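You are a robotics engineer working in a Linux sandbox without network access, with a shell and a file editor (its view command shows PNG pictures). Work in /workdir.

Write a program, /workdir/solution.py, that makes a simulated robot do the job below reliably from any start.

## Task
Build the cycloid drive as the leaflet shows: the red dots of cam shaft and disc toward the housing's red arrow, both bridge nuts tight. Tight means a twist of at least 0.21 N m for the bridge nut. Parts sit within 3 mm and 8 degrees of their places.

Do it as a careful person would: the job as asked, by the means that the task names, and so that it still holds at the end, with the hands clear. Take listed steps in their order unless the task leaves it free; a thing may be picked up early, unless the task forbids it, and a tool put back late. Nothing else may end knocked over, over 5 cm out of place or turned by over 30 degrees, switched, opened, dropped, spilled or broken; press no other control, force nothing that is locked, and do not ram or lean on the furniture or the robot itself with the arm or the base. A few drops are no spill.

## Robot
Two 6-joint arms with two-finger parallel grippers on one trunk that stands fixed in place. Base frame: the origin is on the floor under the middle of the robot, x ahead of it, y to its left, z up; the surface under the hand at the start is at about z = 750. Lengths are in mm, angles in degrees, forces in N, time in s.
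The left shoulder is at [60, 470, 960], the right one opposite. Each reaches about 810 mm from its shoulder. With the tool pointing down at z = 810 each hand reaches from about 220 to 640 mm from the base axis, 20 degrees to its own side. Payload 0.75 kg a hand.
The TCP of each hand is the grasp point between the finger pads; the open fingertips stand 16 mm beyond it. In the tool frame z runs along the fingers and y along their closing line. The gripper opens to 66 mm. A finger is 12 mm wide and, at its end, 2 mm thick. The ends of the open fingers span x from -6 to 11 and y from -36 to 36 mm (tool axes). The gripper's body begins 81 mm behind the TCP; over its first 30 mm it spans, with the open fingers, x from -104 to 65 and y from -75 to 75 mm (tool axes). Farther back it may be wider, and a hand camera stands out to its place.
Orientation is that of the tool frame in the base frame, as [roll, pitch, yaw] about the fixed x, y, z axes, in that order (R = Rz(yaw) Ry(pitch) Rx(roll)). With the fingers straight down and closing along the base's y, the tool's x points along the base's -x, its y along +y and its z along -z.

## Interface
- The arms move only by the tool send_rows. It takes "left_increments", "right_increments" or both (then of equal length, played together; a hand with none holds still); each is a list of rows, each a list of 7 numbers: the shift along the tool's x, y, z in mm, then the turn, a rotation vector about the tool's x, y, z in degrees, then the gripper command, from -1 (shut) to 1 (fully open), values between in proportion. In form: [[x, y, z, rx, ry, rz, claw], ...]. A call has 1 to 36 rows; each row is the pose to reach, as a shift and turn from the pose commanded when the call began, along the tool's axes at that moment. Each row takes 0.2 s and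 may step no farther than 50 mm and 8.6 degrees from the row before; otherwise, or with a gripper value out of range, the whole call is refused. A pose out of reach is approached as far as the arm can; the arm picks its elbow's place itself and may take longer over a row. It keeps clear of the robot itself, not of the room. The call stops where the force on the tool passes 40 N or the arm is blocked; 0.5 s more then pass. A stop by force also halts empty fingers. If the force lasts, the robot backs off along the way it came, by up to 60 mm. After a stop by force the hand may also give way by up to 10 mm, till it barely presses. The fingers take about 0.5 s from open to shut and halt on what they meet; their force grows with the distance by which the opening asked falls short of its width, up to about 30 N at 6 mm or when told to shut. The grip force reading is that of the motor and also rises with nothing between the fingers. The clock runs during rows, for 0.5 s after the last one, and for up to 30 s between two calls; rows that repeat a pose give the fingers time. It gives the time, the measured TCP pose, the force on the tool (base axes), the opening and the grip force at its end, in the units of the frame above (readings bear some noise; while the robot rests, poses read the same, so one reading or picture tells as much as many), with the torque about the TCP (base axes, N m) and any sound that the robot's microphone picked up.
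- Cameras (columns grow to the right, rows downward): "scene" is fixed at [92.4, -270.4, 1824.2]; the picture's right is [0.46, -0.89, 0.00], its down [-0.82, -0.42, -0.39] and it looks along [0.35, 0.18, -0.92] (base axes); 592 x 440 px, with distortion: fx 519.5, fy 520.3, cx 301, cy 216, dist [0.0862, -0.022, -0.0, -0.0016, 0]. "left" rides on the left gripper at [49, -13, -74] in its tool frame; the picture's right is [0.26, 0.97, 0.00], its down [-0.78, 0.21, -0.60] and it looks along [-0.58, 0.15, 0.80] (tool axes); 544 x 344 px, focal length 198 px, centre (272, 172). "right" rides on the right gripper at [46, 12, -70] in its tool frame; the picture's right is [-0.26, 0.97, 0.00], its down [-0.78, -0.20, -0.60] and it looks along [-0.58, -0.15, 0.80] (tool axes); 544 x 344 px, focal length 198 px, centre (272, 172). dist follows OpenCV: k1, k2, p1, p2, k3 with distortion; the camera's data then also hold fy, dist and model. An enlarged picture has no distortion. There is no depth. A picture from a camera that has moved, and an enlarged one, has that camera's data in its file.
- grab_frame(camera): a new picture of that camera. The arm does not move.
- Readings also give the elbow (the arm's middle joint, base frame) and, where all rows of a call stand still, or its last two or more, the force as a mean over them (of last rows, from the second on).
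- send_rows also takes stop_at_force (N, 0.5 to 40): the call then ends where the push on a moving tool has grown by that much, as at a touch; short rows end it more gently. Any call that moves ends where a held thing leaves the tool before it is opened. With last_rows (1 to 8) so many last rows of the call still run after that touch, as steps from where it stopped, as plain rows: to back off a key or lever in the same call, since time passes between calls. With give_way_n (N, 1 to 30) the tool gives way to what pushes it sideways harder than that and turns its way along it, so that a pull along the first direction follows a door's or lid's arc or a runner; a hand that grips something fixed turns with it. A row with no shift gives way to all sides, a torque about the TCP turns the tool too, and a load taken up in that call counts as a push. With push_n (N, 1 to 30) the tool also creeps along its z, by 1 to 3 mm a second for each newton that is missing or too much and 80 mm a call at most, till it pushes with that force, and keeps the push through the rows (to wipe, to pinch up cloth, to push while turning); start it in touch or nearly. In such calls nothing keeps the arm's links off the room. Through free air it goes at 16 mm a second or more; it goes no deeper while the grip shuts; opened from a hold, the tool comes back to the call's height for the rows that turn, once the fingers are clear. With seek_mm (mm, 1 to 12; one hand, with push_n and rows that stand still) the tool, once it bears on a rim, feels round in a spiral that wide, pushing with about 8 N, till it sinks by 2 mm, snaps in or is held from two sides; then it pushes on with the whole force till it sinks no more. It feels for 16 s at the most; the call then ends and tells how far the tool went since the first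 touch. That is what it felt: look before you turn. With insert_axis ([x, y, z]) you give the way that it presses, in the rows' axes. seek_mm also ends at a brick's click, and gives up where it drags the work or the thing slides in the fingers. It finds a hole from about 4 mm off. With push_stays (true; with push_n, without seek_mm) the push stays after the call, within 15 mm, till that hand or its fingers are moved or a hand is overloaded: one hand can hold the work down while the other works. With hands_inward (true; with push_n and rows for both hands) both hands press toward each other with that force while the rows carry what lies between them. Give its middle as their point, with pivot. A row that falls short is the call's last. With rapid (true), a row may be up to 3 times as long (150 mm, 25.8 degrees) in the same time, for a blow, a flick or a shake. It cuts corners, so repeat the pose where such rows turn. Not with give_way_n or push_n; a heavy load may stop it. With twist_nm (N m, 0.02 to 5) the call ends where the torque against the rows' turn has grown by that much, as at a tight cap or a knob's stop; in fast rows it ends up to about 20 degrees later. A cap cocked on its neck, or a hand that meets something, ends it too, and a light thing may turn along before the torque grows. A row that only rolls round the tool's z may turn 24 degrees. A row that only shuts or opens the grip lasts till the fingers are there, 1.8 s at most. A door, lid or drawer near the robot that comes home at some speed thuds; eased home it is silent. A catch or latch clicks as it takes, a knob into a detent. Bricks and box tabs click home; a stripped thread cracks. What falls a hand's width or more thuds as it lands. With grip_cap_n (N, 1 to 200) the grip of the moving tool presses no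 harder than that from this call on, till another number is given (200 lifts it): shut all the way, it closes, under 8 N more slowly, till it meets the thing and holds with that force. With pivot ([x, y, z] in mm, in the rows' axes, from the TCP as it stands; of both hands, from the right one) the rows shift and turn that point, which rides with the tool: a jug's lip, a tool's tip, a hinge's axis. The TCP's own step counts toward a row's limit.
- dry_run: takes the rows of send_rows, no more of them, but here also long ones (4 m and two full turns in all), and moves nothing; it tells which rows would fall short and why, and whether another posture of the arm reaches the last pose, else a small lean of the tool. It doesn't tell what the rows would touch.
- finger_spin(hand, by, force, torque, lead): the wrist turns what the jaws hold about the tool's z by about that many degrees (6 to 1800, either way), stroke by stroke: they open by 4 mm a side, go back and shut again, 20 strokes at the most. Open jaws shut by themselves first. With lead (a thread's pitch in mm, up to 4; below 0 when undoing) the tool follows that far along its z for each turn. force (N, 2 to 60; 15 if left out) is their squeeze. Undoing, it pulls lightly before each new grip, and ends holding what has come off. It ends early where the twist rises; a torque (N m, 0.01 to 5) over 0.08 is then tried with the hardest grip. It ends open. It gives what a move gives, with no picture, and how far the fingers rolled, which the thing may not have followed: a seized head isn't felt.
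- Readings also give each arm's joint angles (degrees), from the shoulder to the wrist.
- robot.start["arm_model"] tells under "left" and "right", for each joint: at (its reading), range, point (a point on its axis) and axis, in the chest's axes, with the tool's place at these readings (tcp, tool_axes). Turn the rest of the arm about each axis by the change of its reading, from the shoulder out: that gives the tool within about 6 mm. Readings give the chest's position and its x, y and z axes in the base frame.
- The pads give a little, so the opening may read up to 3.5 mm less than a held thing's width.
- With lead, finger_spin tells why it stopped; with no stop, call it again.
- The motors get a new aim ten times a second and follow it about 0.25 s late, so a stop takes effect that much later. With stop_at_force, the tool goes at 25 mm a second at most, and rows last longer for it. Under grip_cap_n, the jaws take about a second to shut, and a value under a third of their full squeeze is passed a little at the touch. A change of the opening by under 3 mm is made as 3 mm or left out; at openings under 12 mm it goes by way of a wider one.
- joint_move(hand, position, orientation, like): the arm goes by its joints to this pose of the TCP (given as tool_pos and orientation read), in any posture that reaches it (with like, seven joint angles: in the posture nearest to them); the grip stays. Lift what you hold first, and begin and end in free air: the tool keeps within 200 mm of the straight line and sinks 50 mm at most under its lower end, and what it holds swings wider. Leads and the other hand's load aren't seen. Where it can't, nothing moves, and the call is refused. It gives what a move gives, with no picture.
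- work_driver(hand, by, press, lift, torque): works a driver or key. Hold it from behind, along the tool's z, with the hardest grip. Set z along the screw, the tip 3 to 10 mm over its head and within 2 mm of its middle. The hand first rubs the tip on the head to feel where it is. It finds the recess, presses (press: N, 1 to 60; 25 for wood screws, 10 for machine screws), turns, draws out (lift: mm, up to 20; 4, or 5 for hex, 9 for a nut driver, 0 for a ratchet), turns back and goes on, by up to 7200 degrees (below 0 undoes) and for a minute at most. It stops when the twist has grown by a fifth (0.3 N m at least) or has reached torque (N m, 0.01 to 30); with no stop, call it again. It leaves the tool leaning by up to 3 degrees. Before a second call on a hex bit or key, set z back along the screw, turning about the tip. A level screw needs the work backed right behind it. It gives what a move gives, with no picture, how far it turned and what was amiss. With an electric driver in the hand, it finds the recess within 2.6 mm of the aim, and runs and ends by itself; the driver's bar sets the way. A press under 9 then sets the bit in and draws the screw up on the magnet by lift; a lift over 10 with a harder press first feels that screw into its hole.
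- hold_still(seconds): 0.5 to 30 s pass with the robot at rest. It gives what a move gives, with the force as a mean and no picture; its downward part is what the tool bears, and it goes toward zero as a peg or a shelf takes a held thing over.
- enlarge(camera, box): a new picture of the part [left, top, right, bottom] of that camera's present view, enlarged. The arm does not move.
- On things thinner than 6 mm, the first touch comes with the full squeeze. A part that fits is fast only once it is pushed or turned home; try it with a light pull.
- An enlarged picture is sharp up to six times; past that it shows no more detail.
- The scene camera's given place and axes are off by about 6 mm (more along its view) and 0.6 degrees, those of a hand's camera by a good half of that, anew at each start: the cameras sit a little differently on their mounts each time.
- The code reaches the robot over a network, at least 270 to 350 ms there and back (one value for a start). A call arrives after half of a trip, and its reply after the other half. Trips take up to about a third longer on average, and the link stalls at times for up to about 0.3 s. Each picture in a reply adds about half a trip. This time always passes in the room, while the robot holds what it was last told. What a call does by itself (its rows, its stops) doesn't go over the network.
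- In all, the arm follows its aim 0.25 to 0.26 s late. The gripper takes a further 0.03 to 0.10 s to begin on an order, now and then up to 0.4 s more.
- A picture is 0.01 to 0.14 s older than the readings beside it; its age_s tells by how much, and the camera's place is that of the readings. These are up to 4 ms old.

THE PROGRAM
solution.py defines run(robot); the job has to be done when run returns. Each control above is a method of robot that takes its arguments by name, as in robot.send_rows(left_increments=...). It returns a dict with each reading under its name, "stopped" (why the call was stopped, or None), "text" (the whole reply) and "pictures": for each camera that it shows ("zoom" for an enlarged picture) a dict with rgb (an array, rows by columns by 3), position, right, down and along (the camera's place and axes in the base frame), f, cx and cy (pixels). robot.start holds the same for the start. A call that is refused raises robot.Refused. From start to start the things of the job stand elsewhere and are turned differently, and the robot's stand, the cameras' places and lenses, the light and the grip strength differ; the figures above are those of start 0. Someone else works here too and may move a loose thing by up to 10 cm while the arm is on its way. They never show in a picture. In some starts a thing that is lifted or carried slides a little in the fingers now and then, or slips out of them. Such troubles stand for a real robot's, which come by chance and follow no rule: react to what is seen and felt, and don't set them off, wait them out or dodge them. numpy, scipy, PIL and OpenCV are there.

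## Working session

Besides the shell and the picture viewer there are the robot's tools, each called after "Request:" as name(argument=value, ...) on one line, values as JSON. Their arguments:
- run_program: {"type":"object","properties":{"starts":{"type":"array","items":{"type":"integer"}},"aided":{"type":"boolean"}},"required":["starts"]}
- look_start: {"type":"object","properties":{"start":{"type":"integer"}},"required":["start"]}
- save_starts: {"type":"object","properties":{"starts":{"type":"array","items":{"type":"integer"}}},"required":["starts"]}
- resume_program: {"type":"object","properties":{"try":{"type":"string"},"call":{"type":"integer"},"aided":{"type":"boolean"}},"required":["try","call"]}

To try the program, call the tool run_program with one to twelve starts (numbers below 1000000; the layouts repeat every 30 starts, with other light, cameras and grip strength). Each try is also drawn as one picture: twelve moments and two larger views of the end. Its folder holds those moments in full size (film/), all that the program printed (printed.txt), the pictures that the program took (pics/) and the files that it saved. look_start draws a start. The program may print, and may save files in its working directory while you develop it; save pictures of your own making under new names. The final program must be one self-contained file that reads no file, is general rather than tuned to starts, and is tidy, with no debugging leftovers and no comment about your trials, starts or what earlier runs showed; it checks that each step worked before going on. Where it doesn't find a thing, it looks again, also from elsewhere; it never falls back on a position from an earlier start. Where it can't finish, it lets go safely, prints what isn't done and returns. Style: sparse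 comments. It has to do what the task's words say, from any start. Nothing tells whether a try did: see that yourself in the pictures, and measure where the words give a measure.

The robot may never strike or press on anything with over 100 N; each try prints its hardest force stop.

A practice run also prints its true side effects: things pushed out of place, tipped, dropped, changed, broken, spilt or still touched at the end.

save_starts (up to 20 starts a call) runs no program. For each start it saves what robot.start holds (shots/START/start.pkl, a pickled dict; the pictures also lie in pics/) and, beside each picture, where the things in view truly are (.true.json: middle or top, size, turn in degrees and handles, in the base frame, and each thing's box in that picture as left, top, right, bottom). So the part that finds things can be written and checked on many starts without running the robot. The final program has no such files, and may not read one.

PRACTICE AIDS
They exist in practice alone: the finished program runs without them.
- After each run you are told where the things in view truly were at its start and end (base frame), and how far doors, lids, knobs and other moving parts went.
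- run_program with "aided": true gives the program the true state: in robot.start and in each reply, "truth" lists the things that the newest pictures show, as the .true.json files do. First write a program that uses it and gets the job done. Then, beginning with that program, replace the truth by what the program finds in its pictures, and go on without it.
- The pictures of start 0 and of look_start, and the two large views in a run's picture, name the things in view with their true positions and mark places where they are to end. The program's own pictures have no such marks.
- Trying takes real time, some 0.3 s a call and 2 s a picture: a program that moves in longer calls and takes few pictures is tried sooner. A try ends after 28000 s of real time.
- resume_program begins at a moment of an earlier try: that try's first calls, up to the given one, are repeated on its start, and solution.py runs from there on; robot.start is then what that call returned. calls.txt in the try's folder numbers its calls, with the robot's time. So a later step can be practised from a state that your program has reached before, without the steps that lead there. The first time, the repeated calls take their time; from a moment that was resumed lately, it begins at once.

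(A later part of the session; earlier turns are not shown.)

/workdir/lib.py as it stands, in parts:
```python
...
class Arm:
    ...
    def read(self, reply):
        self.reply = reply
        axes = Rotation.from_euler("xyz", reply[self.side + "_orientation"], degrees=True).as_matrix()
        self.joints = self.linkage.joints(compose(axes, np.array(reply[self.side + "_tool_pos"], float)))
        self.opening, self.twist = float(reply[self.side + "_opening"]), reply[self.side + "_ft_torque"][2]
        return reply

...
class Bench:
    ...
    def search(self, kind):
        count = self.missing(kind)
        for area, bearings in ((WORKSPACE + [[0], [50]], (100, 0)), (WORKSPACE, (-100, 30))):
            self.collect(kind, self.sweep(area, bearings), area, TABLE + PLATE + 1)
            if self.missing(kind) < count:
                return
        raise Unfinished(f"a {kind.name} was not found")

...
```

Request:
run_program(starts=[0,1,2,3,4,5,6,7,8,9,10,11], aided=true)

```text
start 0: the program ran to its end; ended at 583 s after 291 calls; force stops 0; side effects: none; picture: runs/024_start0/film.png
truly, at the start (base frame, mm): drive housing middle [417.0, -135.0, 786.0], turned 105.0 degrees; ring pin middle [338.0, 223.0, 771.0], turned 4.0 degrees; ring pin middle [370.0, 236.0, 771.0], turned 165.0 degrees; ring pin middle [317.0, 99.0, 756.0], turned 90.0 degrees; ring pin middle [390.0, 181.0, 771.0], turned 94.0 degrees; ring pin middle [551.0, 241.0, 771.0], turned -51.0 degrees; ring pin middle [364.0, 193.0, 771.0], turned 157.0 degrees; ring pin middle [533.0, 150.0, 771.0], turned -48.0 degrees; ring pin middle [486.0, 133.0, 771.0], turned -25.0 degrees; ring pin middle [485.0, 287.0, 756.0], turned -41.0 degrees; cam shaft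 middle [582.0, 11.0, 778.0], turned -148.0 degrees; bronze bush middle [321.0, 23.0, 764.0], turned 68.0 degrees; lobed disc middle [440.0, -310.0, 767.0], turned 47.0 degrees; output flange middle [426.0, -539.0, 779.0], turned 78.0 degrees; bridge plate middle [524.0, -442.0, 770.0], turned -95.0 degrees; bridge nut middle [432.0, 121.0, 765.0], turned 123.0 degrees
truly, at the end (base frame, mm): drive housing middle [417.0, -135.0, 786.0], turned 105.0 degrees; ring pin middle [418.0, -388.0, 771.0], turned -51.0 degrees; ring pin middle [370.0, 236.0, 771.0], turned 165.0 degrees; ring pin middle [317.0, 99.0, 756.0], turned 90.0 degrees; ring pin middle [413.0, -90.0, 781.0], turned 80.0 degrees; ring pin middle [551.0, 241.0, 771.0], turned -51.0 degrees; ring pin middle [385.0, -103.0, 781.0], turned -8.0 degrees; ring pin middle [533.0, 150.0, 771.0], turned -48.0 degrees; ring pin middle [486.0, 133.0, 771.0], turned -25.0 degrees; ring pin middle [485.0, 287.0, 756.0], turned -41.0 degrees; cam shaft middle [582.0, 11.0, 778.0], turned -148.0 degrees; bronze bush middle [321.0, 23.0, 764.0], turned 68.0 degrees; lobed disc middle [440.0, -310.0, 767.0], turned 47.0 degrees; output flange middle [426.0, -539.0, 779.0], turned 78.0 degrees; bridge plate middle [524.0, -442.0, 770.0], turned -95.0 degrees; bridge nut middle [432.0, 121.0, 765.0], turned 123.0 degrees
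Not done: the ring pins, the cam shaft, the bush, the disc, the flange, the bridge, the nuts; the ring pin can't be put anywhere.

start 1: the program ran to its end; ended at 1182 s after 577 calls; force stops 0; side effects: none; picture: runs/024_start1/film.png
truly, at the start (base frame, mm): drive housing middle [319.0, -23.0, 786.0], turned 32.0 degrees; ring pin middle [305.0, 189.0, 771.0], turned 20.0 degrees; ring pin middle [376.0, 291.0, 771.0], turned -170.0 degrees; ring pin middle [335.0, 377.0, 756.0], turned -5.0 degrees; ring pin middle [295.0, 374.0, 763.0], turned 26.0 degrees; ring pin middle [412.0, 278.0, 771.0], turned 144.0 degrees; ring pin middle [413.0, 322.0, 771.0], turned -168.0 degrees; ring pin middle [296.0, 312.0, 771.0], turned -64.0 degrees; ring pin middle [464.0, 367.0, 763.0], turned -117.0 degrees; ring pin middle [366.0, 208.0, 771.0], turned 176.0 degrees; cam shaft middle [468.0, 79.0, 759.0], turned -175.0 degrees; bronze bush middle [491.0, 169.0, 768.0], turned -78.0 degrees; lobed disc middle [338.0, -241.0, 767.0], turned -135.0 degrees; output flange middle [357.0, -431.0, 779.0], turned -82.0 degrees; bridge plate middle [478.0, -385.0, 770.0], turned -97.0 degrees; bridge nut middle [472.0, 299.0, 765.0], turned -113.0 degrees
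truly, at the end (base frame, mm): drive housing middle [319.0, -23.0, 786.0], turned 32.0 degrees; ring pin middle [361.0, -7.0, 781.0], turned -41.0 degrees; ring pin middle [274.0, -25.0, 781.0], turned 146.0 degrees; ring pin middle [343.0, -62.0, 781.0], turned 179.0 degrees; ring pin middle [313.0, -68.0, 781.0], turned 14.0 degrees; ring pin middle [310.0, 21.0, 781.0], turned 112.0 degrees; ring pin middle [341.0, 16.0, 781.0], turned 178.0 degrees; ring pin middle [286.0, -53.0, 781.0], turned -47.0 degrees; ring pin middle [362.0, -38.0, 781.0], turned -144.0 degrees; ring pin middle [283.0, 4.0, 781.0], turned 160.0 degrees; cam shaft middle [304.0, 1.0, 785.0], turned 31.0 degrees; bronze bush middle [491.0, 169.0, 768.0], turned -78.0 degrees; lobed disc middle [338.0, -241.0, 767.0], turned -135.0 degrees; output flange middle [357.0, -431.0, 779.0], turned -82.0 degrees; bridge plate middle [478.0, -385.0, 770.0], turned -97.0 degrees; bridge nut middle [472.0, 299.0, 765.0], turned -113.0 degrees
Not done: the cam shaft, the bush, the disc, the flange, the bridge, the nuts; no grip suits a cam shaft.

start 2: the program ran to its end; ended at 436 s after 219 calls; force stops 0; side effects: none; picture: runs/024_start2/film.png
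truly, at the start (base frame, mm): drive housing middle [388.0, -171.0, 786.0], turned 52.0 degrees; ring pin middle [339.0, 229.0, 771.0], turned -16.0 degrees; ring pin middle [269.0, 173.0, 756.0], turned -151.0 degrees; ring pin middle [323.0, 127.0, 771.0], turned -90.0 degrees; ring pin middle [390.0, 274.0, 763.0], turned 89.0 degrees; ring pin middle [452.0, 183.0, 771.0], turned -122.0 degrees; ring pin middle [402.0, 174.0, 771.0], turned 102.0 degrees; ring pin middle [283.0, 232.0, 771.0], turned -135.0 degrees; ring pin middle [488.0, 191.0, 771.0], turned -1.0 degrees; ring pin middle [386.0, 132.0, 771.0], turned 70.0 degrees; cam shaft middle [502.0, 301.0, 759.0], turned -3.0 degrees; bronze bush middle [526.0, 14.0, 764.0], turned -154.0 degrees; lobed disc middle [312.0, -361.0, 768.0], turned 60.0 degrees; output flange middle [362.0, -512.0, 779.0], turned 28.0 degrees; bridge plate middle [472.0, -423.0, 770.0], turned -89.0 degrees; bridge nut middle [459.0, 241.0, 765.0], turned 82.0 degrees
truly, at the end (base frame, mm): drive housing middle [388.0, -171.0, 786.0], turned 52.0 degrees; ring pin middle [339.0, 229.0, 771.0], turned -16.0 degrees; ring pin middle [269.0, 173.0, 756.0], turned -151.0 degrees; ring pin middle [398.0, -215.0, 781.0], turned -113.0 degrees; ring pin middle [390.0, 274.0, 763.0], turned 89.0 degrees; ring pin middle [439.0, 166.0, 764.0], turned 144.0 degrees; ring pin middle [402.0, 174.0, 771.0], turned 102.0 degrees; ring pin middle [283.0, 232.0, 771.0], turned -135.0 degrees; ring pin middle [474.0, -40.0, 756.0], turned -56.0 degrees; ring pin middle [386.0, 132.0, 771.0], turned 70.0 degrees; cam shaft middle [502.0, 301.0, 759.0], turned -3.0 degrees; bronze bush middle [526.0, 14.0, 764.0], turned -154.0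 degrees; lobed disc middle [312.0, -361.0, 768.0], turned 60.0 degrees; output flange middle [362.0, -512.0, 779.0], turned 28.0 degrees; bridge plate middle [472.0, -423.0, 770.0], turned -89.0 degrees; bridge nut middle [459.0, 241.0, 765.0], turned 82.0 degrees
Not done: the ring pins, the cam shaft, the bush, the disc, the flange, the bridge, the nuts; the ring pin can't be put anywhere.

start 3: the program ran to its end; ended at 2610 s after 1464 calls; force stops 2, the hardest at 40 N; side effects: none; picture: runs/024_start3/film.png
truly, at the start (base frame, mm): drive housing middle [467.0, -8.0, 786.0], turned -79.0 degrees; ring pin middle [485.0, 230.0, 771.0], turned -41.0 degrees; ring pin middle [315.0, 337.0, 756.0], turned -97.0 degrees; ring pin middle [373.0, 378.0, 756.0], turned -3.0 degrees; ring pin middle [383.0, 221.0, 771.0], turned 119.0 degrees; ring pin middle [404.0, 352.0, 771.0], turned 176.0 degrees; ring pin middle [466.0, 316.0, 771.0], turned -7.0 degrees; ring pin middle [486.0, 347.0, 771.0], turned 169.0 degrees; ring pin middle [340.0, 204.0, 771.0], turned -98.0 degrees; ring pin middle [530.0, 202.0, 771.0], turned 63.0 degrees; cam shaft middle [335.0, 125.0, 786.0], turned -153.0 degrees; bronze bush middle [576.0, 366.0, 764.0], turned -94.0 degrees; lobed disc middle [402.0, -207.0, 766.0], turned 160.0 degrees; output flange middle [421.0, -442.0, 779.0], turned -59.0 degrees; bridge plate middle [536.0, -341.0, 770.0], turned -90.0 degrees; bridge nut middle [542.0, 277.0, 765.0], turned 83.0 degrees
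truly, at the end (base frame, mm): drive housing middle [467.0, -8.0, 786.0], turned -79.0 degrees; ring pin middle [482.0, 34.0, 781.0], turned -59.0 degrees; ring pin middle [497.0, -42.0, 781.0], turned 70.0 degrees; ring pin middle [512.0, -15.0, 781.0], turned -83.0 degrees; ring pin middle [468.0, -53.0, 781.0], turned 85.0 degrees; ring pin middle [506.0, 15.0, 781.0], turned 143.0 degrees; ring pin middle [439.0, -43.0, 781.0], turned -40.0 degrees; ring pin middle [427.0, 14.0, 781.0], turned 136.0 degrees; ring pin middle [423.0, -16.0, 781.0], turned -104.0 degrees; ring pin middle [451.0, 34.0, 781.0], turned 1.0 degrees; cam shaft middle [464.0, -9.0, 796.0], turned -76.0 degrees; bronze bush middle [465.0, -9.0, 786.0], turned -121.0 degrees; lobed disc middle [465.0, -9.0, 786.0], turned -79.0 degrees; output flange middle [437.0, -522.0, 789.0], turned -127.0 degrees; bridge plate middle [615.0, -470.0, 770.0], turned -101.0 degrees; bridge nut middle [542.0, 277.0, 765.0], turned 83.0 degrees
Not done: the flange, the bridge, the nuts; a output flange was not found.

start 4: the program ran to its end; ended at 1832 s after 935 calls; force stops 0; side effects: none; picture: runs/024_start4/film.png
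truly, at the start (base frame, mm): drive housing middle [380.0, -1.0, 786.0], turned -7.0 degrees; ring pin middle [462.0, 283.0, 771.0], turned -141.0 degrees; ring pin middle [425.0, 185.0, 771.0], turned -103.0 degrees; ring pin middle [494.0, 251.0, 771.0], turned 171.0 degrees; ring pin middle [335.0, 212.0, 771.0], turned 171.0 degrees; ring pin middle [425.0, 239.0, 771.0], turned -81.0 degrees; ring pin middle [423.0, 368.0, 763.0], turned 114.0 degrees; ring pin middle [342.0, 304.0, 771.0], turned -105.0 degrees; ring pin middle [551.0, 354.0, 771.0], turned -37.0 degrees; ring pin middle [501.0, 219.0, 771.0], turned -144.0 degrees; cam shaft middle [426.0, 124.0, 786.0], turned 25.0 degrees; bronze bush middle [571.0, 108.0, 764.0], turned -8.0 degrees; lobed disc middle [319.0, -276.0, 766.0], turned -178.0 degrees; output flange middle [406.0, -425.0, 779.0], turned -136.0 degrees; bridge plate middle [517.0, -351.0, 770.0], turned -94.0 degrees; bridge nut middle [394.0, 293.0, 765.0], turned -167.0 degrees
truly, at the end (base frame, mm): drive housing middle [381.0, 0.0, 786.0], turned -7.0 degrees; ring pin middle [337.0, -3.0, 781.0], turned -163.0 degrees; ring pin middle [376.0, -45.0, 781.0], turned -125.0 degrees; ring pin middle [345.0, 26.0, 781.0], turned 149.0 degrees; ring pin middle [371.0, 44.0, 781.0], turned 162.0 degrees; ring pin middle [349.0, -31.0, 781.0], turned -119.0 degrees; ring pin middle [424.0, -13.0, 781.0], turned -58.0 degrees; ring pin middle [401.0, 40.0, 781.0], turned -133.0 degrees; ring pin middle [406.0, -38.0, 781.0], turned -40.0 degrees; ring pin middle [423.0, 18.0, 781.0], turned 169.0 degrees; cam shaft middle [381.0, -3.0, 796.0], turned -8.0 degrees; lobed disc middle [382.0, -2.0, 786.0], turned -7.0 degrees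; output flange middle [381.0, 0.0, 799.0], turned -97.0 degrees; bridge plate middle [381.0, 0.0, 807.0], turned 173.0 degrees; bridge nut middle [314.0, 8.0, 820.0], turned -74.0 degrees; bridge nut middle [449.0, -8.0, 820.0], turned -85.0 degrees
The drive is built and both nuts are tight.

start 5: the program ran to its end; ended at 1227 s after 633 calls; force stops 0; side effects: none; picture: runs/024_start5/film.png
truly, at the start (base frame, mm): drive housing middle [384.0, 6.0, 786.0], turned -153.0 degrees; ring pin middle [536.0, 424.0, 763.0], turned 162.0 degrees; ring pin middle [499.0, 350.0, 771.0], turned -174.0 degrees; ring pin middle [545.0, 311.0, 771.0], turned 127.0 degrees; ring pin middle [332.0, 327.0, 771.0], turned -140.0 degrees; ring pin middle [372.0, 379.0, 771.0], turned -43.0 degrees; ring pin middle [343.0, 382.0, 771.0], turned 3.0 degrees; ring pin middle [462.0, 424.0, 763.0], turned 101.0 degrees; ring pin middle [310.0, 263.0, 756.0], turned -93.0 degrees; ring pin middle [552.0, 351.0, 771.0], turned -76.0 degrees; bronze bush middle [439.0, 219.0, 768.0], turned -90.0 degrees; lobed disc middle [331.0, -206.0, 768.0], turned 106.0 degrees; output flange middle [392.0, -329.0, 779.0], turned 2.0 degrees; bridge plate middle [522.0, -255.0, 770.0], turned -84.0 degrees; bridge nut middle [417.0, 419.0, 759.0], turned -65.0 degrees; bridge nut middle [496.0, 251.0, 765.0], turned 103.0 degrees
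truly, at the end (base frame, mm): drive housing middle [384.0, 6.0, 786.0], turned -153.0 degrees; ring pin middle [420.0, -20.0, 784.0], turned -157.0 degrees; ring pin middle [393.0, 50.0, 781.0], turned 150.0 degrees; ring pin middle [360.0, -32.0, 781.0], turned 122.0 degrees; ring pin middle [343.0, 23.0, 781.0], turned -174.0 degrees; ring pin middle [420.0, 33.0, 781.0], turned -48.0 degrees; ring pin middle [341.0, -8.0, 781.0], turned -91.0 degrees; ring pin middle [363.0, 46.0, 781.0], turned 68.0 degrees; ring pin middle [310.0, 263.0, 756.0], turned -93.0 degrees; ring pin middle [429.0, 4.0, 781.0], turned -93.0 degrees; cam shaft middle [513.0, 181.0, 786.0], turned -165.0 degrees; bronze bush middle [439.0, 219.0, 768.0], turned -90.0 degrees; lobed disc middle [331.0, -206.0, 768.0], turned 106.0 degrees; output flange middle [392.0, -329.0, 779.0], turned 2.0 degrees; bridge plate middle [522.0, -255.0, 770.0], turned -84.0 degrees; bridge nut middle [417.0, 419.0, 759.0], turned -65.0 degrees
Not done: the ring pins, the cam shaft, the bush, the disc, the flange, the bridge, the nuts; a ring pin was not found.

start 6: the program ran to its end; ended at 918 s after 452 calls; force stops 0; side effects: none; picture: runs/024_start6/film.png
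truly, at the start (base frame, mm): drive housing middle [476.0, -89.0, 786.0], turned -101.0 degrees; ring pin middle [601.0, 300.0, 771.0], turned -31.0 degrees; ring pin middle [506.0, 320.0, 763.0], turned -14.0 degrees; ring pin middle [414.0, 151.0, 771.0], turned -132.0 degrees; ring pin middle [478.0, 139.0, 771.0], turned -21.0 degrees; ring pin middle [386.0, 177.0, 771.0], turned -99.0 degrees; ring pin middle [407.0, 209.0, 771.0], turned 176.0 degrees; ring pin middle [602.0, 237.0, 771.0], turned 102.0 degrees; ring pin middle [376.0, 323.0, 763.0], turned -173.0 degrees; ring pin middle [566.0, 290.0, 771.0], turned -128.0 degrees; cam shaft middle [606.0, 111.0, 786.0], turned -171.0 degrees; bronze bush middle [421.0, 58.0, 764.0], turned 117.0 degrees; lobed disc middle [385.0, -296.0, 767.0], turned -177.0 degrees; output flange middle [439.0, -404.0, 779.0], turned 157.0 degrees; bridge plate middle [580.0, -403.0, 770.0], turned -89.0 degrees; bridge nut middle [386.0, 277.0, 765.0], turned 153.0 degrees
truly, at the end (base frame, mm): drive housing middle [476.0, -89.0, 786.0], turned -101.0 degrees; ring pin middle [448.0, -55.0, 781.0], turned -69.0 degrees; ring pin middle [460.0, -132.0, 781.0], turned -170.0 degrees; ring pin middle [492.0, -132.0, 781.0], turned -22.0 degrees; ring pin middle [521.0, -82.0, 781.0], turned -2.0 degrees; ring pin middle [516.0, -112.0, 781.0], turned 113.0 degrees; ring pin middle [404.0, -199.0, 763.0], turned -32.0 degrees; ring pin middle [506.0, -55.0, 781.0], turned 72.0 degrees; ring pin middle [432.0, -81.0, 781.0], turned 0.0 degrees; ring pin middle [438.0, -112.0, 781.0], turned 176.0 degrees; cam shaft middle [606.0, 111.0, 786.0], turned -171.0 degrees; bronze bush middle [421.0, 57.0, 764.0],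 turned 117.0 degrees; lobed disc middle [385.0, -296.0, 767.0], turned -177.0 degrees; output flange middle [439.0, -404.0, 779.0], turned 157.0 degrees; bridge plate middle [580.0, -403.0, 770.0], turned -89.0 degrees; bridge nut middle [386.0, 277.0, 765.0], turned 153.0 degrees
Not done: the ring pins, the cam shaft, the bush, the disc, the flange, the bridge, the nuts; the ring pin can't be put anywhere.

start 7: the program ran to its end; ended at 477 s after 239 calls; force stops 0; side effects: none; picture: runs/024_start7/film.png
truly, at the start (base frame, mm): drive housing middle [355.0, -151.0, 786.0], turned 173.0 degrees; ring pin middle [394.0, 274.0, 763.0], turned -124.0 degrees; ring pin middle [407.0, 169.0, 771.0], turned -31.0 degrees; ring pin middle [287.0, 156.0, 771.0], turned 126.0 degrees; ring pin middle [360.0, 136.0, 771.0], turned -159.0 degrees; ring pin middle [301.0, 194.0, 771.0], turned 25.0 degrees; ring pin middle [374.0, 103.0, 771.0], turned 17.0 degrees; ring pin middle [337.0, 254.0, 763.0], turned -36.0 degrees; ring pin middle [473.0, 209.0, 771.0], turned 28.0 degrees; ring pin middle [301.0, 229.0, 771.0], turned 145.0 degrees; cam shaft middle [389.0, 31.0, 786.0], turned -26.0 degrees; bronze bush middle [460.0, 14.0, 768.0], turned 81.0 degrees; lobed disc middle [275.0, -383.0, 768.0], turned 94.0 degrees; output flange middle [331.0, -495.0, 779.0], turned 48.0 degrees; bridge plate middle [463.0, -448.0, 770.0], turned -83.0 degrees; bridge nut middle [448.0, 153.0, 765.0], turned 19.0 degrees
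truly, at the end (base frame, mm): drive housing middle [355.0, -151.0, 786.0], turned 173.0 degrees; ring pin middle [394.0, 274.0, 763.0], turned -124.0 degrees; ring pin middle [407.0, 169.0, 771.0], turned -31.0 degrees; ring pin middle [326.0, 102.0, 771.0], turned 112.0 degrees; ring pin middle [360.0, 136.0, 771.0], turned -159.0 degrees; ring pin middle [331.0, -114.0, 781.0], turned 5.0 degrees; ring pin middle [361.0, -107.0, 781.0], turned -21.0 degrees; ring pin middle [337.0, 254.0, 763.0], turned -36.0 degrees; ring pin middle [473.0, 209.0, 771.0], turned 28.0 degrees; ring pin middle [301.0, 229.0, 771.0], turned 145.0 degrees; cam shaft middle [389.0, 31.0, 786.0], turned -26.0 degrees; bronze bush middle [460.0, 14.0, 768.0], turned 81.0 degrees; lobed disc middle [275.0, -383.0, 768.0], turned 94.0 degrees; output flange middle [331.0, -495.0, 779.0], turned 48.0 degrees; bridge plate middle [463.0, -448.0, 770.0], turned -83.0 degrees; bridge nut middle [448.0, 153.0, 765.0], turned 19.0 degrees
Not done: the ring pins, the cam shaft, the bush, the disc, the flange, the bridge, the nuts; the ring pin can't be put anywhere.

start 8: the program ran to its end; ended at 371 s after 189 calls; force stops 0; side effects: none; picture: runs/024_start8/film.png
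truly, at the start (base frame, mm): drive housing middle [462.0, -126.0, 786.0], turned 28.0 degrees; ring pin middle [386.0, 90.0, 771.0], turned -135.0 degrees; ring pin middle [585.0, 191.0, 771.0], turned 119.0 degrees; ring pin middle [421.0, 103.0, 771.0], turned -86.0 degrees; ring pin middle [387.0, 146.0, 771.0], turned 177.0 degrees; ring pin middle [459.0, 271.0, 763.0], turned -57.0 degrees; ring pin middle [515.0, 111.0, 771.0], turned 83.0 degrees; ring pin middle [438.0, 189.0, 771.0], turned 129.0 degrees; ring pin middle [535.0, 190.0, 771.0], turned -44.0 degrees; ring pin middle [494.0, 150.0, 771.0], turned 16.0 degrees; cam shaft middle [601.0, 60.0, 786.0], turned 93.0 degrees; bronze bush middle [493.0, 13.0, 765.0], turned 143.0 degrees; lobed disc middle [468.0, -363.0, 768.0], turned 100.0 degrees; output flange middle [488.0, -507.0, 779.0], turned -6.0 degrees; bridge plate middle [559.0, -415.0, 770.0], turned -84.0 degrees; bridge nut middle [562.0, 241.0, 765.0], turned -146.0 degrees
truly, at the end (base frame, mm): drive housing middle [462.0, -126.0, 786.0], turned 28.0 degrees; ring pin middle [486.0, -88.0, 781.0], turned -150.0 degrees; ring pin middle [585.0, 191.0, 771.0], turned 119.0 degrees; ring pin middle [421.0, 103.0, 771.0], turned -86.0 degrees; ring pin middle [387.0, 146.0, 771.0], turned 177.0 degrees; ring pin middle [449.0, 227.0, 771.0], turned -58.0 degrees; ring pin middle [515.0, 111.0, 771.0], turned 83.0 degrees; ring pin middle [438.0, 189.0, 771.0], turned 129.0 degrees; ring pin middle [535.0, 190.0, 771.0], turned -44.0 degrees; ring pin middle [494.0, 150.0, 771.0], turned 16.0 degrees; cam shaft middle [601.0, 60.0, 786.0], turned 93.0 degrees; lobed disc middle [468.0, -363.0, 768.0], turned 100.0 degrees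; output flange middle [488.0, -507.0, 779.0], turned -6.0 degrees; bridge plate middle [559.0, -415.0, 770.0], turned -84.0 degrees; bridge nut middle [562.0, 241.0, 765.0], turned -146.0 degrees; bridge nut middle [583.0, 130.0, 765.0], turned -90.0 degrees
Not done: the ring pins, the cam shaft, the bush, the disc, the flange, the bridge, the nuts; the ring pin can't be put anywhere.

start 9: the program ran to its end; ended at 745 s after 356 calls; force stops 0; side effects: none; picture: runs/024_start9/film.png
truly, at the start (base frame, mm): drive housing middle [479.0, -132.0, 786.0], turned 87.0 degrees; ring pin middle [446.0, 148.0, 771.0], turned 154.0 degrees; ring pin middle [407.0, 264.0, 771.0], turned 31.0 degrees; ring pin middle [497.0, 186.0, 771.0], turned -21.0 degrees; ring pin middle [534.0, 173.0, 771.0], turned 9.0 degrees; ring pin middle [525.0, 144.0, 771.0], turned -127.0 degrees; ring pin middle [566.0, 216.0, 771.0], turned 110.0 degrees; ring pin middle [478.0, 142.0, 771.0], turned 82.0 degrees; ring pin middle [601.0, 262.0, 771.0], turned 150.0 degrees; ring pin middle [389.0, 217.0, 771.0], turned 89.0 degrees; cam shaft middle [488.0, 81.0, 786.0], turned -158.0 degrees; bronze bush middle [608.0, 58.0, 764.0], turned -9.0 degrees; lobed disc middle [385.0, -322.0, 768.0], turned -160.0 degrees; output flange middle [442.0, -468.0, 779.0], turned -82.0 degrees; bridge plate middle [562.0, -435.0, 770.0], turned -97.0 degrees; bridge nut middle [591.0, 306.0, 765.0], turned 59.0 degrees
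truly, at the end (base frame, mm): drive housing middle [479.0, -132.0, 786.0], turned 87.0 degrees; ring pin middle [511.0, -164.0, 781.0], turned 105.0 degrees; ring pin middle [459.0, -92.0, 781.0], turned 16.0 degrees; ring pin middle [438.0, -115.0, 781.0], turned -68.0 degrees; ring pin middle [534.0, 173.0, 771.0], turned 9.0 degrees; ring pin middle [525.0, 144.0, 771.0], turned -127.0 degrees; ring pin middle [566.0, 216.0, 771.0], turned 110.0 degrees; ring pin middle [389.0, -247.0, 763.0], turned 39.0 degrees; ring pin middle [601.0, 262.0, 771.0], turned 150.0 degrees; ring pin middle [524.0, -135.0, 781.0], turned 54.0 degrees; cam shaft middle [488.0, 81.0, 786.0], turned -158.0 degrees; bronze bush middle [608.0, 58.0, 764.0], turned -9.0 degrees; lobed disc middle [385.0, -322.0, 768.0], turned -160.0 degrees; output flange middle [442.0, -468.0, 779.0], turned -82.0 degrees; bridge plate middle [562.0, -435.0, 770.0], turned -97.0 degrees; bridge nut middle [591.0, 306.0, 765.0], turned 59.0 degrees
Not done: the ring pins, the cam shaft, the bush, the disc, the flange, the bridge, the nuts; the ring pin can't be put anywhere.

start 10: the program ran to its end; ended at 832 s after 391 calls; force stops 0; side effects: none; picture: runs/024_start10/film.png
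truly, at the start (base frame, mm): drive housing middle [345.0, -104.0, 786.0], turned -154.0 degrees; ring pin middle [259.0, 135.0, 771.0], turned 177.0 degrees; ring pin middle [374.0, 188.0, 771.0], turned -154.0 degrees; ring pin middle [212.0, 257.0, 756.0], turned -87.0 degrees; ring pin middle [243.0, 174.0, 771.0], turned -5.0 degrees; ring pin middle [295.0, 249.0, 771.0], turned 89.0 degrees; ring pin middle [419.0, 309.0, 771.0], turned -11.0 degrees; ring pin middle [290.0, 306.0, 771.0], turned -61.0 degrees; ring pin middle [214.0, 135.0, 756.0], turned -87.0 degrees; ring pin middle [429.0, 265.0, 771.0], turned 18.0 degrees; cam shaft middle [323.0, 123.0, 786.0], turned -51.0 degrees; bronze bush middle [447.0, 114.0, 768.0], turned -125.0 degrees; lobed disc middle [251.0, -278.0, 768.0], turned 169.0 degrees; output flange middle [289.0, -431.0, 779.0], turned -165.0 degrees; bridge plate middle [431.0, -355.0, 770.0], turned -91.0 degrees; bridge nut middle [373.0, 294.0, 765.0], turned -19.0 degrees
truly, at the end (base frame, mm): drive housing middle [345.0, -104.0, 786.0], turned -154.0 degrees; ring pin middle [381.0, -78.0, 781.0], turned 6.0 degrees; ring pin middle [325.0, -64.0, 781.0], turned -172.0 degrees; ring pin middle [212.0, 257.0, 756.0], turned -87.0 degrees; ring pin middle [377.0, -136.0, 781.0], turned 169.0 degrees; ring pin middle [356.0, -61.0, 781.0], turned 55.0 degrees; ring pin middle [357.0, -61.0, 807.0], turned -39.0 degrees; ring pin middle [302.0, -117.0, 781.0], turned 70.0 degrees; ring pin middle [214.0, 135.0, 756.0], turned -87.0 degrees; ring pin middle [304.0, -86.0, 781.0], turned -27.0 degrees; cam shaft middle [323.0, 123.0, 786.0], turned -51.0 degrees; bronze bush middle [447.0, 114.0, 768.0], turned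 -125.0 degrees; lobed disc middle [251.0, -278.0, 768.0], turned 169.0 degrees; output flange middle [289.0, -431.0, 779.0], turned -165.0 degrees; bridge plate middle [431.0, -355.0, 770.0], turned -91.0 degrees; bridge nut middle [373.0, 294.0, 765.0], turned -19.0 degrees
Not done: the ring pins, the cam shaft, the bush, the disc, the flange, the bridge, the nuts; no grip suits a ring pin.

start 11: the program ran to its end; ended at 2334 s after 1176 calls; force stops 0; side effects: none; picture: runs/024_start11/film.png
truly, at the start (base frame, mm): drive housing middle [339.0, -74.0, 786.0], turned -91.0 degrees; ring pin middle [329.0, 185.0, 771.0], turned 107.0 degrees; ring pin middle [367.0, 153.0, 771.0], turned 162.0 degrees; ring pin middle [324.0, 283.0, 771.0], turned -152.0 degrees; ring pin middle [212.0, 236.0, 756.0], turned -91.0 degrees; ring pin middle [320.0, 140.0, 771.0], turned -76.0 degrees; ring pin middle [414.0, 144.0, 771.0], turned 114.0 degrees; ring pin middle [268.0, 221.0, 771.0], turned -147.0 degrees; ring pin middle [319.0, 323.0, 763.0], turned 128.0 degrees; ring pin middle [247.0, 145.0, 771.0], turned -52.0 degrees; cam shaft middle [247.0, 88.0, 786.0], turned 155.0 degrees; bronze bush middle [461.0, 124.0, 768.0], turned -5.0 degrees; lobed disc middle [333.0, -297.0, 768.0], turned 137.0 degrees; output flange middle [314.0, -454.0, 779.0], turned -131.0 degrees; bridge plate middle [431.0, -419.0, 770.0], turned -93.0 degrees; bridge nut middle [428.0, 306.0, 765.0], turned -106.0 degrees
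truly, at the end (base frame, mm): drive housing middle [331.0, -80.0, 786.0], turned -93.0 degrees; ring pin middle [297.0, -49.0, 781.0], turned 145.0 degrees; ring pin middle [295.0, -107.0, 781.0], turned 175.0 degrees; ring pin middle [374.0, -66.0, 781.0], turned -77.0 degrees; ring pin middle [285.0, -77.0, 781.0], turned 82.0 degrees; cam shaft middle [328.0, -79.0, 796.0], turned -89.0 degrees; bronze bush middle [328.0, -79.0, 786.0], turned -22.0 degrees; lobed disc middle [328.0, -79.0, 786.0], turned -93.0 degrees; output flange middle [330.0, -79.0, 799.0], turned -92.0 degrees; bridge plate middle [330.0, -79.0, 807.0], turned -93.0 degrees; bridge nut middle [327.0, -148.0, 820.0], turned -16.0 degrees; bridge nut middle [334.0, -12.0, 820.0], turned -121.0 degrees; kitting board middle [361.0, -416.0, 757.0], turned -93.0 degrees; table scale tare button middle [444.0, 570.0, 769.0], slid to -0.0 (shut 0.0, open 2.0); table scale middle [530.0, 625.0, 759.0], turned -90.0 degrees; grey plug middle [228.0, -720.0, 765.0], turned -90.0 degrees
truly, parts that move: table scale tare button slides from 0 (shut) to 2 (open) mm: -0 at the start, -0 to -0 on the way, -0 at the end
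The drive is built and both nuts are tight.
```

```bash
cd /workdir; for s in 0 2 7 8; do echo == $s; grep -v "steer\|STATE" runs/024_start$s/trace.txt | tail -n 16 | cut -c1-175; done
```

```text
== 0
   508 #256   insert True F[  5. -12.  -2.] op10.4
   512 #259   see measure ring pin k33 sc 0.89 sh 0.77 d [ 1.39  0.49  0.8   1.89 -1.4   0.11]
   512 #259   measure True ring pin yaw -179.5 
   521 #261   see grip ring pin k34 sc 0.69 sh 1.00 d [ 0.19  0.09  0.78 -0.1  -0.18 -0.  ]
   529 #266   grip left ring pin [342. 221. 771.] lean 0 tilt 7 [-0.54  1.4  -0.68  0.46 -0.14  0.4 ] F[-2.  1.  3.] op10.4
   529 #266   best_stop left spot [380. -20. 750.] 0
   534 #268   see inspect ring pin k35 sc 0.55 sh 0.57 d [-0.7  -0.05  0.28 -0.76  0.66  0.18]
   534 #268   inspect True [ 3.96 -0.22 16.09] [-0.14 -0.02 -0.99]
   545 #274   set_down [380. -20. 750.] 0 0
   555 #277   see grip ring pin k36 sc 0.60 sh 1.00 d [ 1.05 -0.69 -0.4  -0.12 -0.16  0.  ]
   564 #282   grip right ring pin [382. -22. 763.] lean 0 tilt 0 [ 0.8  -0.33  4.38  0.51 -0.43  0.09] F[5. 5. 4.] op10.4
   564 #282   best_stop raised Unfinished("the ring pin can't be put anywhere")
   564 #282   install raised Unfinished("the ring pin can't be put anywhere")
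   564 #282   best_stop right spot [ 420. -390.  758.] 0
   580 #289   set_down [ 420. -390.  758.] 0 True
   583 #291 END {'shaft': 107, 'disc': -58, 'flange': -27}
== 2
   370 #190   best_stop right seat [ 404. -214.  768.] 0
   375 #192   see inspect ring pin k9 sc 0.91 sh 0.45 d [-0.73  0.1   0.91 -0.1   0.08  0.07]
   375 #192   inspect True [ 4.56  0.07 14.78] [-0.37 -0.01 -0.93]
   375 #193   see sight_housing housing k10 sc 0.86 sh 0.54 d [ 0.03 -0.29 -0.08  0.05  0.12  0.07]
   385 #199   enter True 8 [0.07 0.17 4.03 0.32 0.11]
   387 #200   press True [ 1.12  0.59 -0.14  0.22 -0.05] F[-3. -2. 12.] op10.5
   387 #200   insert True F[-3. -2. 12.] op10.5
   390 #203   see measure ring pin k11 sc 0.83 sh 0.74 d [ 0.64  0.23  0.22 -0.02 -0.08 -0.  ]
   390 #203   measure True ring pin yaw 15.0 
   398 #206   see grip ring pin k12 sc 0.88 sh 0.87 d [-0.09 -1.12  0.22 -0.16 -0.04  0.  ]
   409 #210   grip left ring pin [493. 193. 771.] lean 0 tilt 30 [  2.91   3.85   1.44 -10.94   8.59   0.15] F[-0. -0.  3.] op10.5
   409 #210   best_stop raised Unfinished("the ring pin can't be put anywhere")
   409 #210   install raised Unfinished("the ring pin can't be put anywhere")
   409 #210   best_stop left spot [490. -30. 750.] 0
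   429 #217   set_down [490. -30. 750.] 0 True
   436 #219 END {'shaft': -55, 'disc': 8, 'flange': -24}
== 7
   416 #211   best_stop left seat [ 358. -106.  768.] 0
   421 #213   see inspect ring pin k21 sc 0.81 sh 0.64 d [ 0.33 -0.06 -0.21  0.47  0.19 -0.32]
   421 #213   inspect True [ 2.46  0.07 13.97] [-0.36  0.01 -0.93]
   421 #214   see sight_housing housing k22 sc 0.76 sh 0.48 d [ 0.46 -0.44 -0.09 -0.02 -0.22  0.02]
   429 #218   enter True 8 [ 0.13 -0.57  3.05  0.22  0.21]
   431 #219   press True [ 0.49 -0.63  0.37  0.03 -0.02] F[-4.  8.  8.] op10.6
   431 #219   insert True F[-4.  8.  8.] op10.6
   434 #222   see measure ring pin k23 sc 0.83 sh 0.74 d [ 0.36 -0.97 -0.19 -0.54 -0.09 -0.05]
   434 #222   measure True ring pin yaw -120.1 
   447 #225   see grip ring pin k24 sc 0.71 sh 1.00 d [-5.7  -1.19  0.02  0.18  0.1   0.  ]
   456 #230   grip right ring pin [288. 156. 771.] lean 0 tilt 21 [ 0.73  1.48  4.2   0.36 -0.12  0.18] F[2. 6. 4.] op10.6
   456 #230   best_stop raised Unfinished("the ring pin can't be put anywhere")
   456 #230   install raised Unfinished("the ring pin can't be put anywhere")
   456 #230   best_stop right spot [320. 100. 758.] 0
   471 #237   set_down [320. 100. 758.] 0 True
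   476 #239 END {'shaft': 161, 'disc': -79, 'flange': -125}
== 8
   313 #159   best_stop right seat [487. -86. 768.] 0
   317 #161   see inspect ring pin k1 sc 0.85 sh 0.69 d [ 0.27  0.01 -0.06 -0.22  0.17  0.15]
   317 #161   inspect True [ 4.92 -0.05 16.57] [-0.36 -0.   -0.93]
   317 #162   see sight_housing housing k2 sc 0.77 sh 0.50 d [ 0.18 -0.43 -0.04 -0.01 -0.09  0.03]
   329 #169   enter True 8 [-0.01 -0.48  3.5   0.38  0.33]
   331 #170   press True [ 0.7   0.11  0.05  0.12 -0.31] F[-4. -3.  7.] op10.7
   331 #170   insert True F[-4. -3.  7.] op10.7
   335 #173   see measure ring pin k3 sc 0.87 sh 0.74 d [ 0.25  0.39  0.29 -0.01 -0.08 -0.  ]
   335 #173   measure True ring pin yaw 44.7 
   344 #176   see grip ring pin k4 sc 0.67 sh 1.00 d [-0.76 -0.12  0.37  0.06 -0.33  0.  ]
   352 #180   grip left ring pin [461. 273. 763.] lean 0 tilt 21 [ 0.21  0.97 -0.1   0.48 -0.05 -0.03] F[-0.  0.  3.] op10.4
   352 #180   best_stop raised Unfinished("the ring pin can't be put anywhere")
   352 #180   install raised Unfinished("the ring pin can't be put anywhere")
   352 #180   best_stop left spot [450. 230. 758.] 0
   366 #187   set_down [450. 230. 758.] 0 True
   370 #189 END {'shaft': 65, 'disc': 72, 'flange': -34}
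```

```bash
cd /workdir && grep -B5 "#282   grip" runs/024_start0/trace.txt | cut -c1-150;  grep -B5 "#230   grip" runs/024_start7/trace.txt | cut -c1-150; grep -B5 "#210   grip" runs/024_start2/trace.txt | cut -c1-150; tail -n 22 runs/024_start2/calls.txt | cut -c1-200 | head -16
python3 - <<'EOF'
import re,glob,numpy as np
np.set_printoptions(precision=2,suppress=True,linewidth=200)
G=[]
for f in glob.glob('runs/024_*/trace.txt'):
    L=open(f).read().split('\n')
    for i,l in enumerate(L):
        m=re.search(r'  grip (left|right) .* tilt (\d+) \[(.*?)\]',l)
        if m:
            n=0
            while 'steer' in L[i-1-n]: n+=1
            last=[float(v) for v in re.search(r'\[(.*?)\]',L[i-1]).group(1).split()] if n else [0,0,0]
            G.append([n]+[float(v) for v in m.group(3).split()]+last)
G=np.array(G); print(len(G))
for n in (2,3):
    g=G[G[:,0]==n]; print(n,len(g),'mean',g.mean(0)[1:],'sd',g.std(0)[1:]); print(np.percentile(g[:,3],[0,5,25,50,75,95,100]))
EOF
```

```text
   545 #274 STATE f274
   555 #277   see grip ring pin k36 sc 0.60 sh 1.00 d [ 1.05 -0.69 -0.4  -0.12 -0.16  0.  ]
   559 #279   steer [-1.56 -3.9  -4.51] F[1. 2. 3.] op28.1
   561 #280   steer [1.02 2.75 2.61] F[-4. -5.  2.] op28.1
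   562 #281   steer [0.6  0.37 3.13] F[2. 2. 1.] op28.1
   564 #282   grip right ring pin [382. -22. 763.] lean 0 tilt 0 [ 0.8  -0.33  4.38  0.51 -0.43  0.09] F[5. 5. 4.] op10.4
   434 #222 STATE f222
   447 #225   see grip ring pin k24 sc 0.71 sh 1.00 d [-5.7  -1.19  0.02  0.18  0.1   0.  ]
   451 #227   steer [-0.2  -0.05 -3.38] F[-2. -5.  3.] op28.0
   452 #228   steer [-0.36 -1.23 -3.28] F[2. 2. 4.] op28.0
   454 #229   steer [0.86 2.24 3.73] F[-2. -5.  3.] op28.0
   456 #230   grip right ring pin [288. 156. 771.] lean 0 tilt 21 [ 0.73  1.48  4.2   0.36 -0.12  0.18] F[2. 6. 4.] op10.6
   390 #203   measure True ring pin yaw 15.0 
   390 #203 STATE f203
   398 #206   see grip ring pin k12 sc 0.88 sh 0.87 d [-0.09 -1.12  0.22 -0.16 -0.04  0.  ]
   406 #208   steer [ 0.79 -1.02  2.14] F[-2.  1.  2.] op28.1
   407 #209   steer [0.71 0.1  1.16] F[-2.  2.  2.] op28.1
   409 #210   grip left ring pin [493. 193. 771.] lean 0 tilt 30 [  2.91   3.85   1.44 -10.94   8.59   0.15] F[-0. -0.  3.] op10.5
198 383.0 s send_rows
199 384.8 s send_rows
200 386.6 s send_rows
201 388.0 s send_rows
202 390.0 s send_rows
203 390.2 s enlarge
204 394.2 s send_rows
205 398.2 s send_rows
206 398.5 s enlarge
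207 401.3 s send_rows
208 405.7 s send_rows
209 407.0 s send_rows
210 408.6 s send_rows
211 414.4 s send_rows
212 417.1 s send_rows
213 421.9 s send_rows
120
2 70 mean [-0.05  0.05 -0.52 -0.22 -0.34 -0.01  0.09 -0.    0.11] sd [0.74 0.74 1.05 1.32 1.42 0.23 0.63 0.51 0.67]
[-4.48 -1.64 -1.04 -0.6  -0.09  0.99  4.62]
3 50 mean [-0.2   0.06  1.06 -0.08 -0.36  0.02  0.05 -0.07  0.88] sd [0.87 0.91 1.35 0.49 0.73 0.22 0.8  0.73 1.32]
[-1.31 -0.68  0.17  0.69  2.02  3.45  4.38]
```

```bash
cd /workdir && cat dev.py | head -40; for s in 1 3 5; do echo == $s; grep -v "steer\|STATE\| see " runs/024_start$s/trace.txt | tail -n 32 | cut -c1-165; done
```

```text
import time, os, pickle
import numpy as np
from scipy.spatial.transform import Rotation as Ro
class Rec:
    def __init__(s, robot):
        s._r=robot; s.start=robot.start; s.Refused=robot.Refused; s._f=open('log.pkl','wb'); s._n=0
        s._dump('start',{},robot.start)
    def _dump(s,name,kw,r):
        import cv2
        r2={k:v for k,v in r.items() if k!='pictures'}
        r2['pictures']={c:{**{k:v for k,v in p.items() if k!='rgb'},'png':cv2.imencode('.png',p['rgb'])[1]} for c,p in r.get('pictures',{}).items()}
        pickle.dump((name,kw,r2,time.time()),s._f); s._f.flush()
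    def __getattr__(s,name):
        def f(**kw):
            s._n+=1
            r=getattr(s._r,name)(**kw); s._dump(name,kw,r); return r
        return f
def load(d):
    import cv2
    out=[]
    with open(os.path.join(d,'log.pkl'),'rb') as f:
        while True:
            try: e=pickle.load(f)
            except EOFError: break
            for p in e[2]['pictures'].values(): p['rgb']=cv2.imdecode(p.pop('png'),1)
            out.append(e)
    return out
== 1
   953 #473   study cam shaft k42 n2 sc 0.57 [470.64  74.7  756.6 ] lean 88.0 d [  0.3   -1.88  -0.65   4.86 -76.52   1.53]
   953 #473   collect cam shaft [(471, 75, 757, 88, 0.56)]
   953 #473   search cam shaft
   964 #477   study cam shaft k44 n2 sc 0.55 [468.92  74.65 759.14] lean 89.7 d [ -1.86  -0.05   3.26  -8.03 107.41  -1.97]
   986 #486   grip right cam shaft [469.  75. 761.] lean 90 tilt 45 None F[ 9.  9. -4.] op26.1
  1028 #511   sweep 12 views
  1039 #515   study cam shaft k47 n2 sc 0.53 [470.72  77.26 757.88] lean 85.4 d [  0.56  -0.09  -3.18   2.23 153.41  -7.32]
  1039 #515   collect cam shaft [(471, 77, 758, 85, 0.51)]
  1039 #515   search_near cam shaft [468.92  74.65 760.61]
  1049 #519   study cam shaft k49 n2 sc 0.54 [470.81  77.18 757.31] lean 85.2 d [ 0.16 -0.09 -0.34 -0.3  -1.46 -0.02]
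  1069 #526   grip right cam shaft [471.  77. 758.] lean 85 tilt 45 [-1.05  0.07 -0.23  0.01  0.2   0.1 ] F[3. 3. 2.] op8.7
  1069 #526   best_stop right seat [322. -28. 767.] 0
  1078 #529   inspect False [ 1.96 -0.4  21.64] [-0.78  0.03 -0.63]
  1078 #529   insert False F[1. 1. 1.] op8.7
  1078 #529   best_stop right seat [322. -28. 767.] 0
  1082 #531   inspect True [ 1.85 -0.64 21.63] [-0.75  0.03 -0.66]
  1096 #537   wiggle F[-1.  0.  6.] op8.7
  1096 #537   enter True 8.9 [-0.9   6.27  6.    0.64 -0.36]
  1103 #540 STOPPED send_rows stopped in row 13 (right hand): the held thing left the tool; the commanded pose is now the measured one
  1106 #542   wiggle raised Stopped('stopped in row 13 (right hand): the held thing left the tool; the commanded pose is now the measured one')
  1106 #542   press raised Stopped('stopped in row 13 (right hand): the held thing left the tool; the commanded pose is now the measured one')
  1106 #542   insert raised Stopped('stopped in row 13 (right hand): the held thing left the tool; the commanded pose is now the measured one')
  1106 #542   best_stop right seat [322. -28. 767.] 0
  1110 #543   inspect raised Slipped()
  1110 #543   insert raised Slipped()
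  1148 #566   sweep 11 views
  1164 #571   study cam shaft k57 n2 sc 0.60 [308.5   -2.44 781.  ] lean 88.5 d [ -1.22  -1.36  -2.03 -33.52  57.1   -3.19]
  1164 #571   collect cam shaft [(308, -2, 782, 88, 0.5)]
  1164 #571   search_near cam shaft [398.93  17.57 822.49]
  1176 #575   study cam shaft k59 n2 sc 0.61 [308.6   -2.49 780.62] lean 88.0 d [ 0.01 -0.11 -2.   -2.22  4.51 -0.06]
  1176 #575   install raised Unfinished('no grip suits a cam shaft')
  1182 #577 END {'shaft': -1, 'disc': -167, 'flange': -114}
== 3
  2086 #1145   measure True bush yaw -164.9 {'shaft': -2, 'disc': -71, 'flange': -48}
  2086 #1145   install DONE bush cpu 107
  2086 #1147   measure True cam shaft yaw -3.6 {'shaft': -2, 'disc': -71, 'flange': -48}
  2105 #1152   study lobed disc k91 n2 sc 0.14 [ 405.36 -201.21  766.18] lean 8.8 d [  -0.      0.      0.      0.19  -27.42 -177.9 ]
  2135 #1172   sweep 10 views
  2135 #1172   collect lobed disc [(455, -217, 760, 0, 0.89)]
  2135 #1172   search_near lobed disc [ 405.36 -201.21  766.18]
  2144 #1176   study lobed disc k93 n2 sc 0.89 [ 454.61 -216.25  758.37] lean 0.0 d [-0.41  0.32 -1.63 -0.03 -0.02  0.05]
  2159 #1183   grip right lobed disc [ 455. -216.  760.] lean 0 tilt 14 [ 0.26  1.08 -0.03 -0.69 -1.17  0.4 ] F[-2. -2.  2.] op36.9
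  2159 #1183   best_stop right seat [464.  -2. 776.] 0
  2164 #1185   inspect True [ 2.47 -0.17 15.25] [-0.23  0.01 -0.97]
  2178 #1192   wiggle F[-5. -6.  0.] op36.9
  2178 #1192   enter True 19.2 [ 0.9  -0.6  13.27  1.24 -0.2 ]
  2181 #1193   press True [ 0.79 -0.45 -0.12  0.15  0.08] F[-6. -7.  3.] op36.9
  2181 #1193   insert True F[-6. -7.  3.] op36.9
  2184 #1197   measure True lobed disc yaw 0.1 {'shaft': -9, 'disc': 0, 'flange': -48}
  2184 #1197   install DONE lobed disc cpu 109
  2184 #1199   measure True cam shaft yaw -11.7 {'shaft': -9, 'disc': 0, 'flange': -48}
  2198 #1206   grip right cam shaft [467.  -1. 795.] lean 0 tilt 14 [ 1.27  1.86  1.85  0.16 -2.04  0.04] F[-10. -11.   2.] op8.7
  2203 #1209   twist 12
  2203 #1211   measure True cam shaft yaw -0.3 {'shaft': 3, 'disc': 0, 'flange': -48}
  2213 #1215   study output flange k105 n2 sc 0.11 [ 427.22 -436.45  779.25] lean 0.0 d [0. 0. 0. 0. 0. 0.]
  2235 #1229   sweep 7 views
  2235 #1229   collect output flange []
  2235 #1229   search_near output flange [ 427.22 -436.45  779.25]
  2434 #1356   sweep 63 views
  2434 #1356   collect output flange []
  2601 #1461   sweep 52 views
  2601 #1461   collect output flange []
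  2601 #1461   search raised Unfinished('a output flange was not found')
  2601 #1461   install raised Unfinished('a output flange was not found')
  2610 #1464 END {'shaft': 3, 'disc': 0, 'flange': -48}
== 5
   617 #301   measure True ring pin yaw -59.8 
   630 #307   grip left ring pin [549. 310. 771.] lean 0 tilt 7 [-0.17  0.91 -1.13 -0.25 -0.08 -0.39] F[-3.  1.  4.] op10.7
   630 #307   best_stop left seat [362. -32. 768.] 0
   636 #309   inspect True [ 2.69  0.21 16.46] [-0.12  0.   -0.99]
   649 #315   wiggle F[-4.  9.  5.] op10.7
   649 #315   enter False 8 [ 1.79 -5.54  7.86  0.84  0.33]
   652 #317   inspect True [ 2.37  0.3  16.54] [-0.11  0.01 -0.99]
   670 #326   wiggle F[-2.  3.  1.] op10.7
   670 #326   enter True 8 [-0.97  1.03  1.24  0.74 -0.16]
   672 #327   press True [ 1.09 -0.86 -1.04  0.17  0.22] F[ 3. -5.  6.] op10.8
   672 #327   insert True F[ 3. -5.  6.] op10.8
   676 #330   measure True ring pin yaw -119.8 
   689 #336   grip left ring pin [556. 350. 771.] lean 0 tilt 7 [-1.02 -0.08 -0.51 -0.22  0.17  0.13] F[ 1. -0.  4.] op10.8
   689 #336   best_stop left seat [432.   4. 768.] 0
   694 #338   inspect True [ 2.93  0.21 16.12] [-0.11 -0.   -0.99]
   711 #346   wiggle F[-10.  12.   1.] op10.8
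   711 #346   enter True 8 [-0.6  -0.03  2.56  0.62  0.02]
   712 #347   press True [ 0.37 -0.52  1.43  0.19  0.1 ] F[  9. -11.  -2.] op10.8
   712 #347   insert True F[  9. -11.  -2.] op10.8
   716 #350   measure True ring pin yaw -134.9 
   952 #492   sweep 70 views
   989 #504   study ring pin k53 n2 sc 0.33 [ 331.14 -617.08  757.46] lean 81.3 d [0. 0. 0. 0. 0. 0.]
  1003 #509   study ring pin k55 n2 sc 0.34 [230.87  31.44 758.66] lean 85.0 d [0. 0. 0. 0. 0. 0.]
  1003 #509   collect ring pin []
  1179 #618   sweep 54 views
  1198 #622   study ring pin k57 n2 sc 0.37 [ 328.35 -621.71  768.78] lean 91.7 d [-0.12 -0.39  5.58  0.01  1.47 -0.52]
  1210 #626   study ring pin k59 n2 sc 0.26 [ 307.49 -619.54  762.33] lean 5.5 d [0. 0. 0. 0. 0. 0.]
  1222 #631   study ring pin k61 n2 sc 0.38 [344.02 386.16 764.33] lean 87.0 d [0. 0. 0. 0. 0. 0.]
  1222 #631   collect ring pin []
  1222 #631   search raised Unfinished('a ring pin was not found')
  1222 #631   install raised Unfinished('a ring pin was not found')
  1227 #633 END {'shaft': -12, 'disc': -101, 'flange': 155}
```

```bash
cd /workdir && grep -n "STOPPED\|SOUND\|raised\|False\|None" runs/024_start3/trace.txt | cut -c1-175 | head -40; grep "collect" runs/024_start5/trace.txt | head -9 | cut -c1-330
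```

```text
55:   441 #220   enter False 8 [ 1.72 -2.82  7.37  0.86 -0.45]
86:   501 #251   enter False 8 [ 2.02 -2.88  7.29  0.67 -0.22]
203:   737 #370   enter False 8 [ 1.32 -3.41  7.13  0.83 -0.3 ]
223:  1168 #625 STOPPED send_rows stopped in row 12 (right hand): the force on the tool passed its limit at 40 N (the readings are from after the stop); the commanded pose is 
224:  1172 #627   collect raised Stopped('stopped in row 12 (right hand): the force on the tool passed its limit at 40 N (the readings are from after the stop); the commanded 
225:  1172 #627   search raised Stopped('stopped in row 12 (right hand): the force on the tool passed its limit at 40 N (the readings are from after the stop); the commanded p
247:  1621 #889   grip right ring pin [351.  59. 756.] lean 90 tilt 45 None F[ 9. -0.  3.] op27.6
249:  1633 #896 STOPPED send_rows stopped in row 7 (right hand): the force on the tool passed its limit at 40 N (the readings are from after the stop); the commanded pose is n
250:  1636 #898   sweep raised Stopped('stopped in row 7 (right hand): the force on the tool passed its limit at 40 N (the readings are from after the stop); the commanded pos
251:  1636 #898   search_near raised Stopped('stopped in row 7 (right hand): the force on the tool passed its limit at 40 N (the readings are from after the stop); the command
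283:  1922 #1060   enter False 8 [ 1.18  3.83  7.31  1.7  -0.16]
294:  1943 #1071   enter False 8 [1.37 4.29 7.34 1.81 0.16]
422:  2601 #1461   search raised Unfinished('a output flange was not found')
423:  2601 #1461   install raised Unfinished('a output flange was not found')
   259 #144   collect bridge plate [(522, -255, 770, 0, 0.95)]
   259 #144   collect lobed disc [(333, -206, 768, 0, 0.83)]
   259 #144   collect output flange [(392, -329, 779, 0, 0.78)]
   259 #144   collect bridge nut [(422, 418, 759, 13, 0.82), (499, 250, 766, 0, 0.82)]
   259 #144   collect bush [(443, 218, 768, 0, 0.9)]
   259 #144   collect stand [(400, 213, 761, 0, 0.87)]
   259 #144   collect cam shaft [(517, 177, 786, 0, 0.69)]
   348 #166   collect ring pin [(540, 423, 763, 0, 0.74), (503, 349, 771, 0, 0.73), (466, 423, 763, 0, 0.71), (549, 310, 771, 0, 0.71), (375, 378, 771, 0, 0.65), (556, 350, 771, 0, 0.63), (336, 326, 771, 0, 0.59), (347, 381, 771, 0, 0.55)]
  1003 #509   collect ring pin []
```

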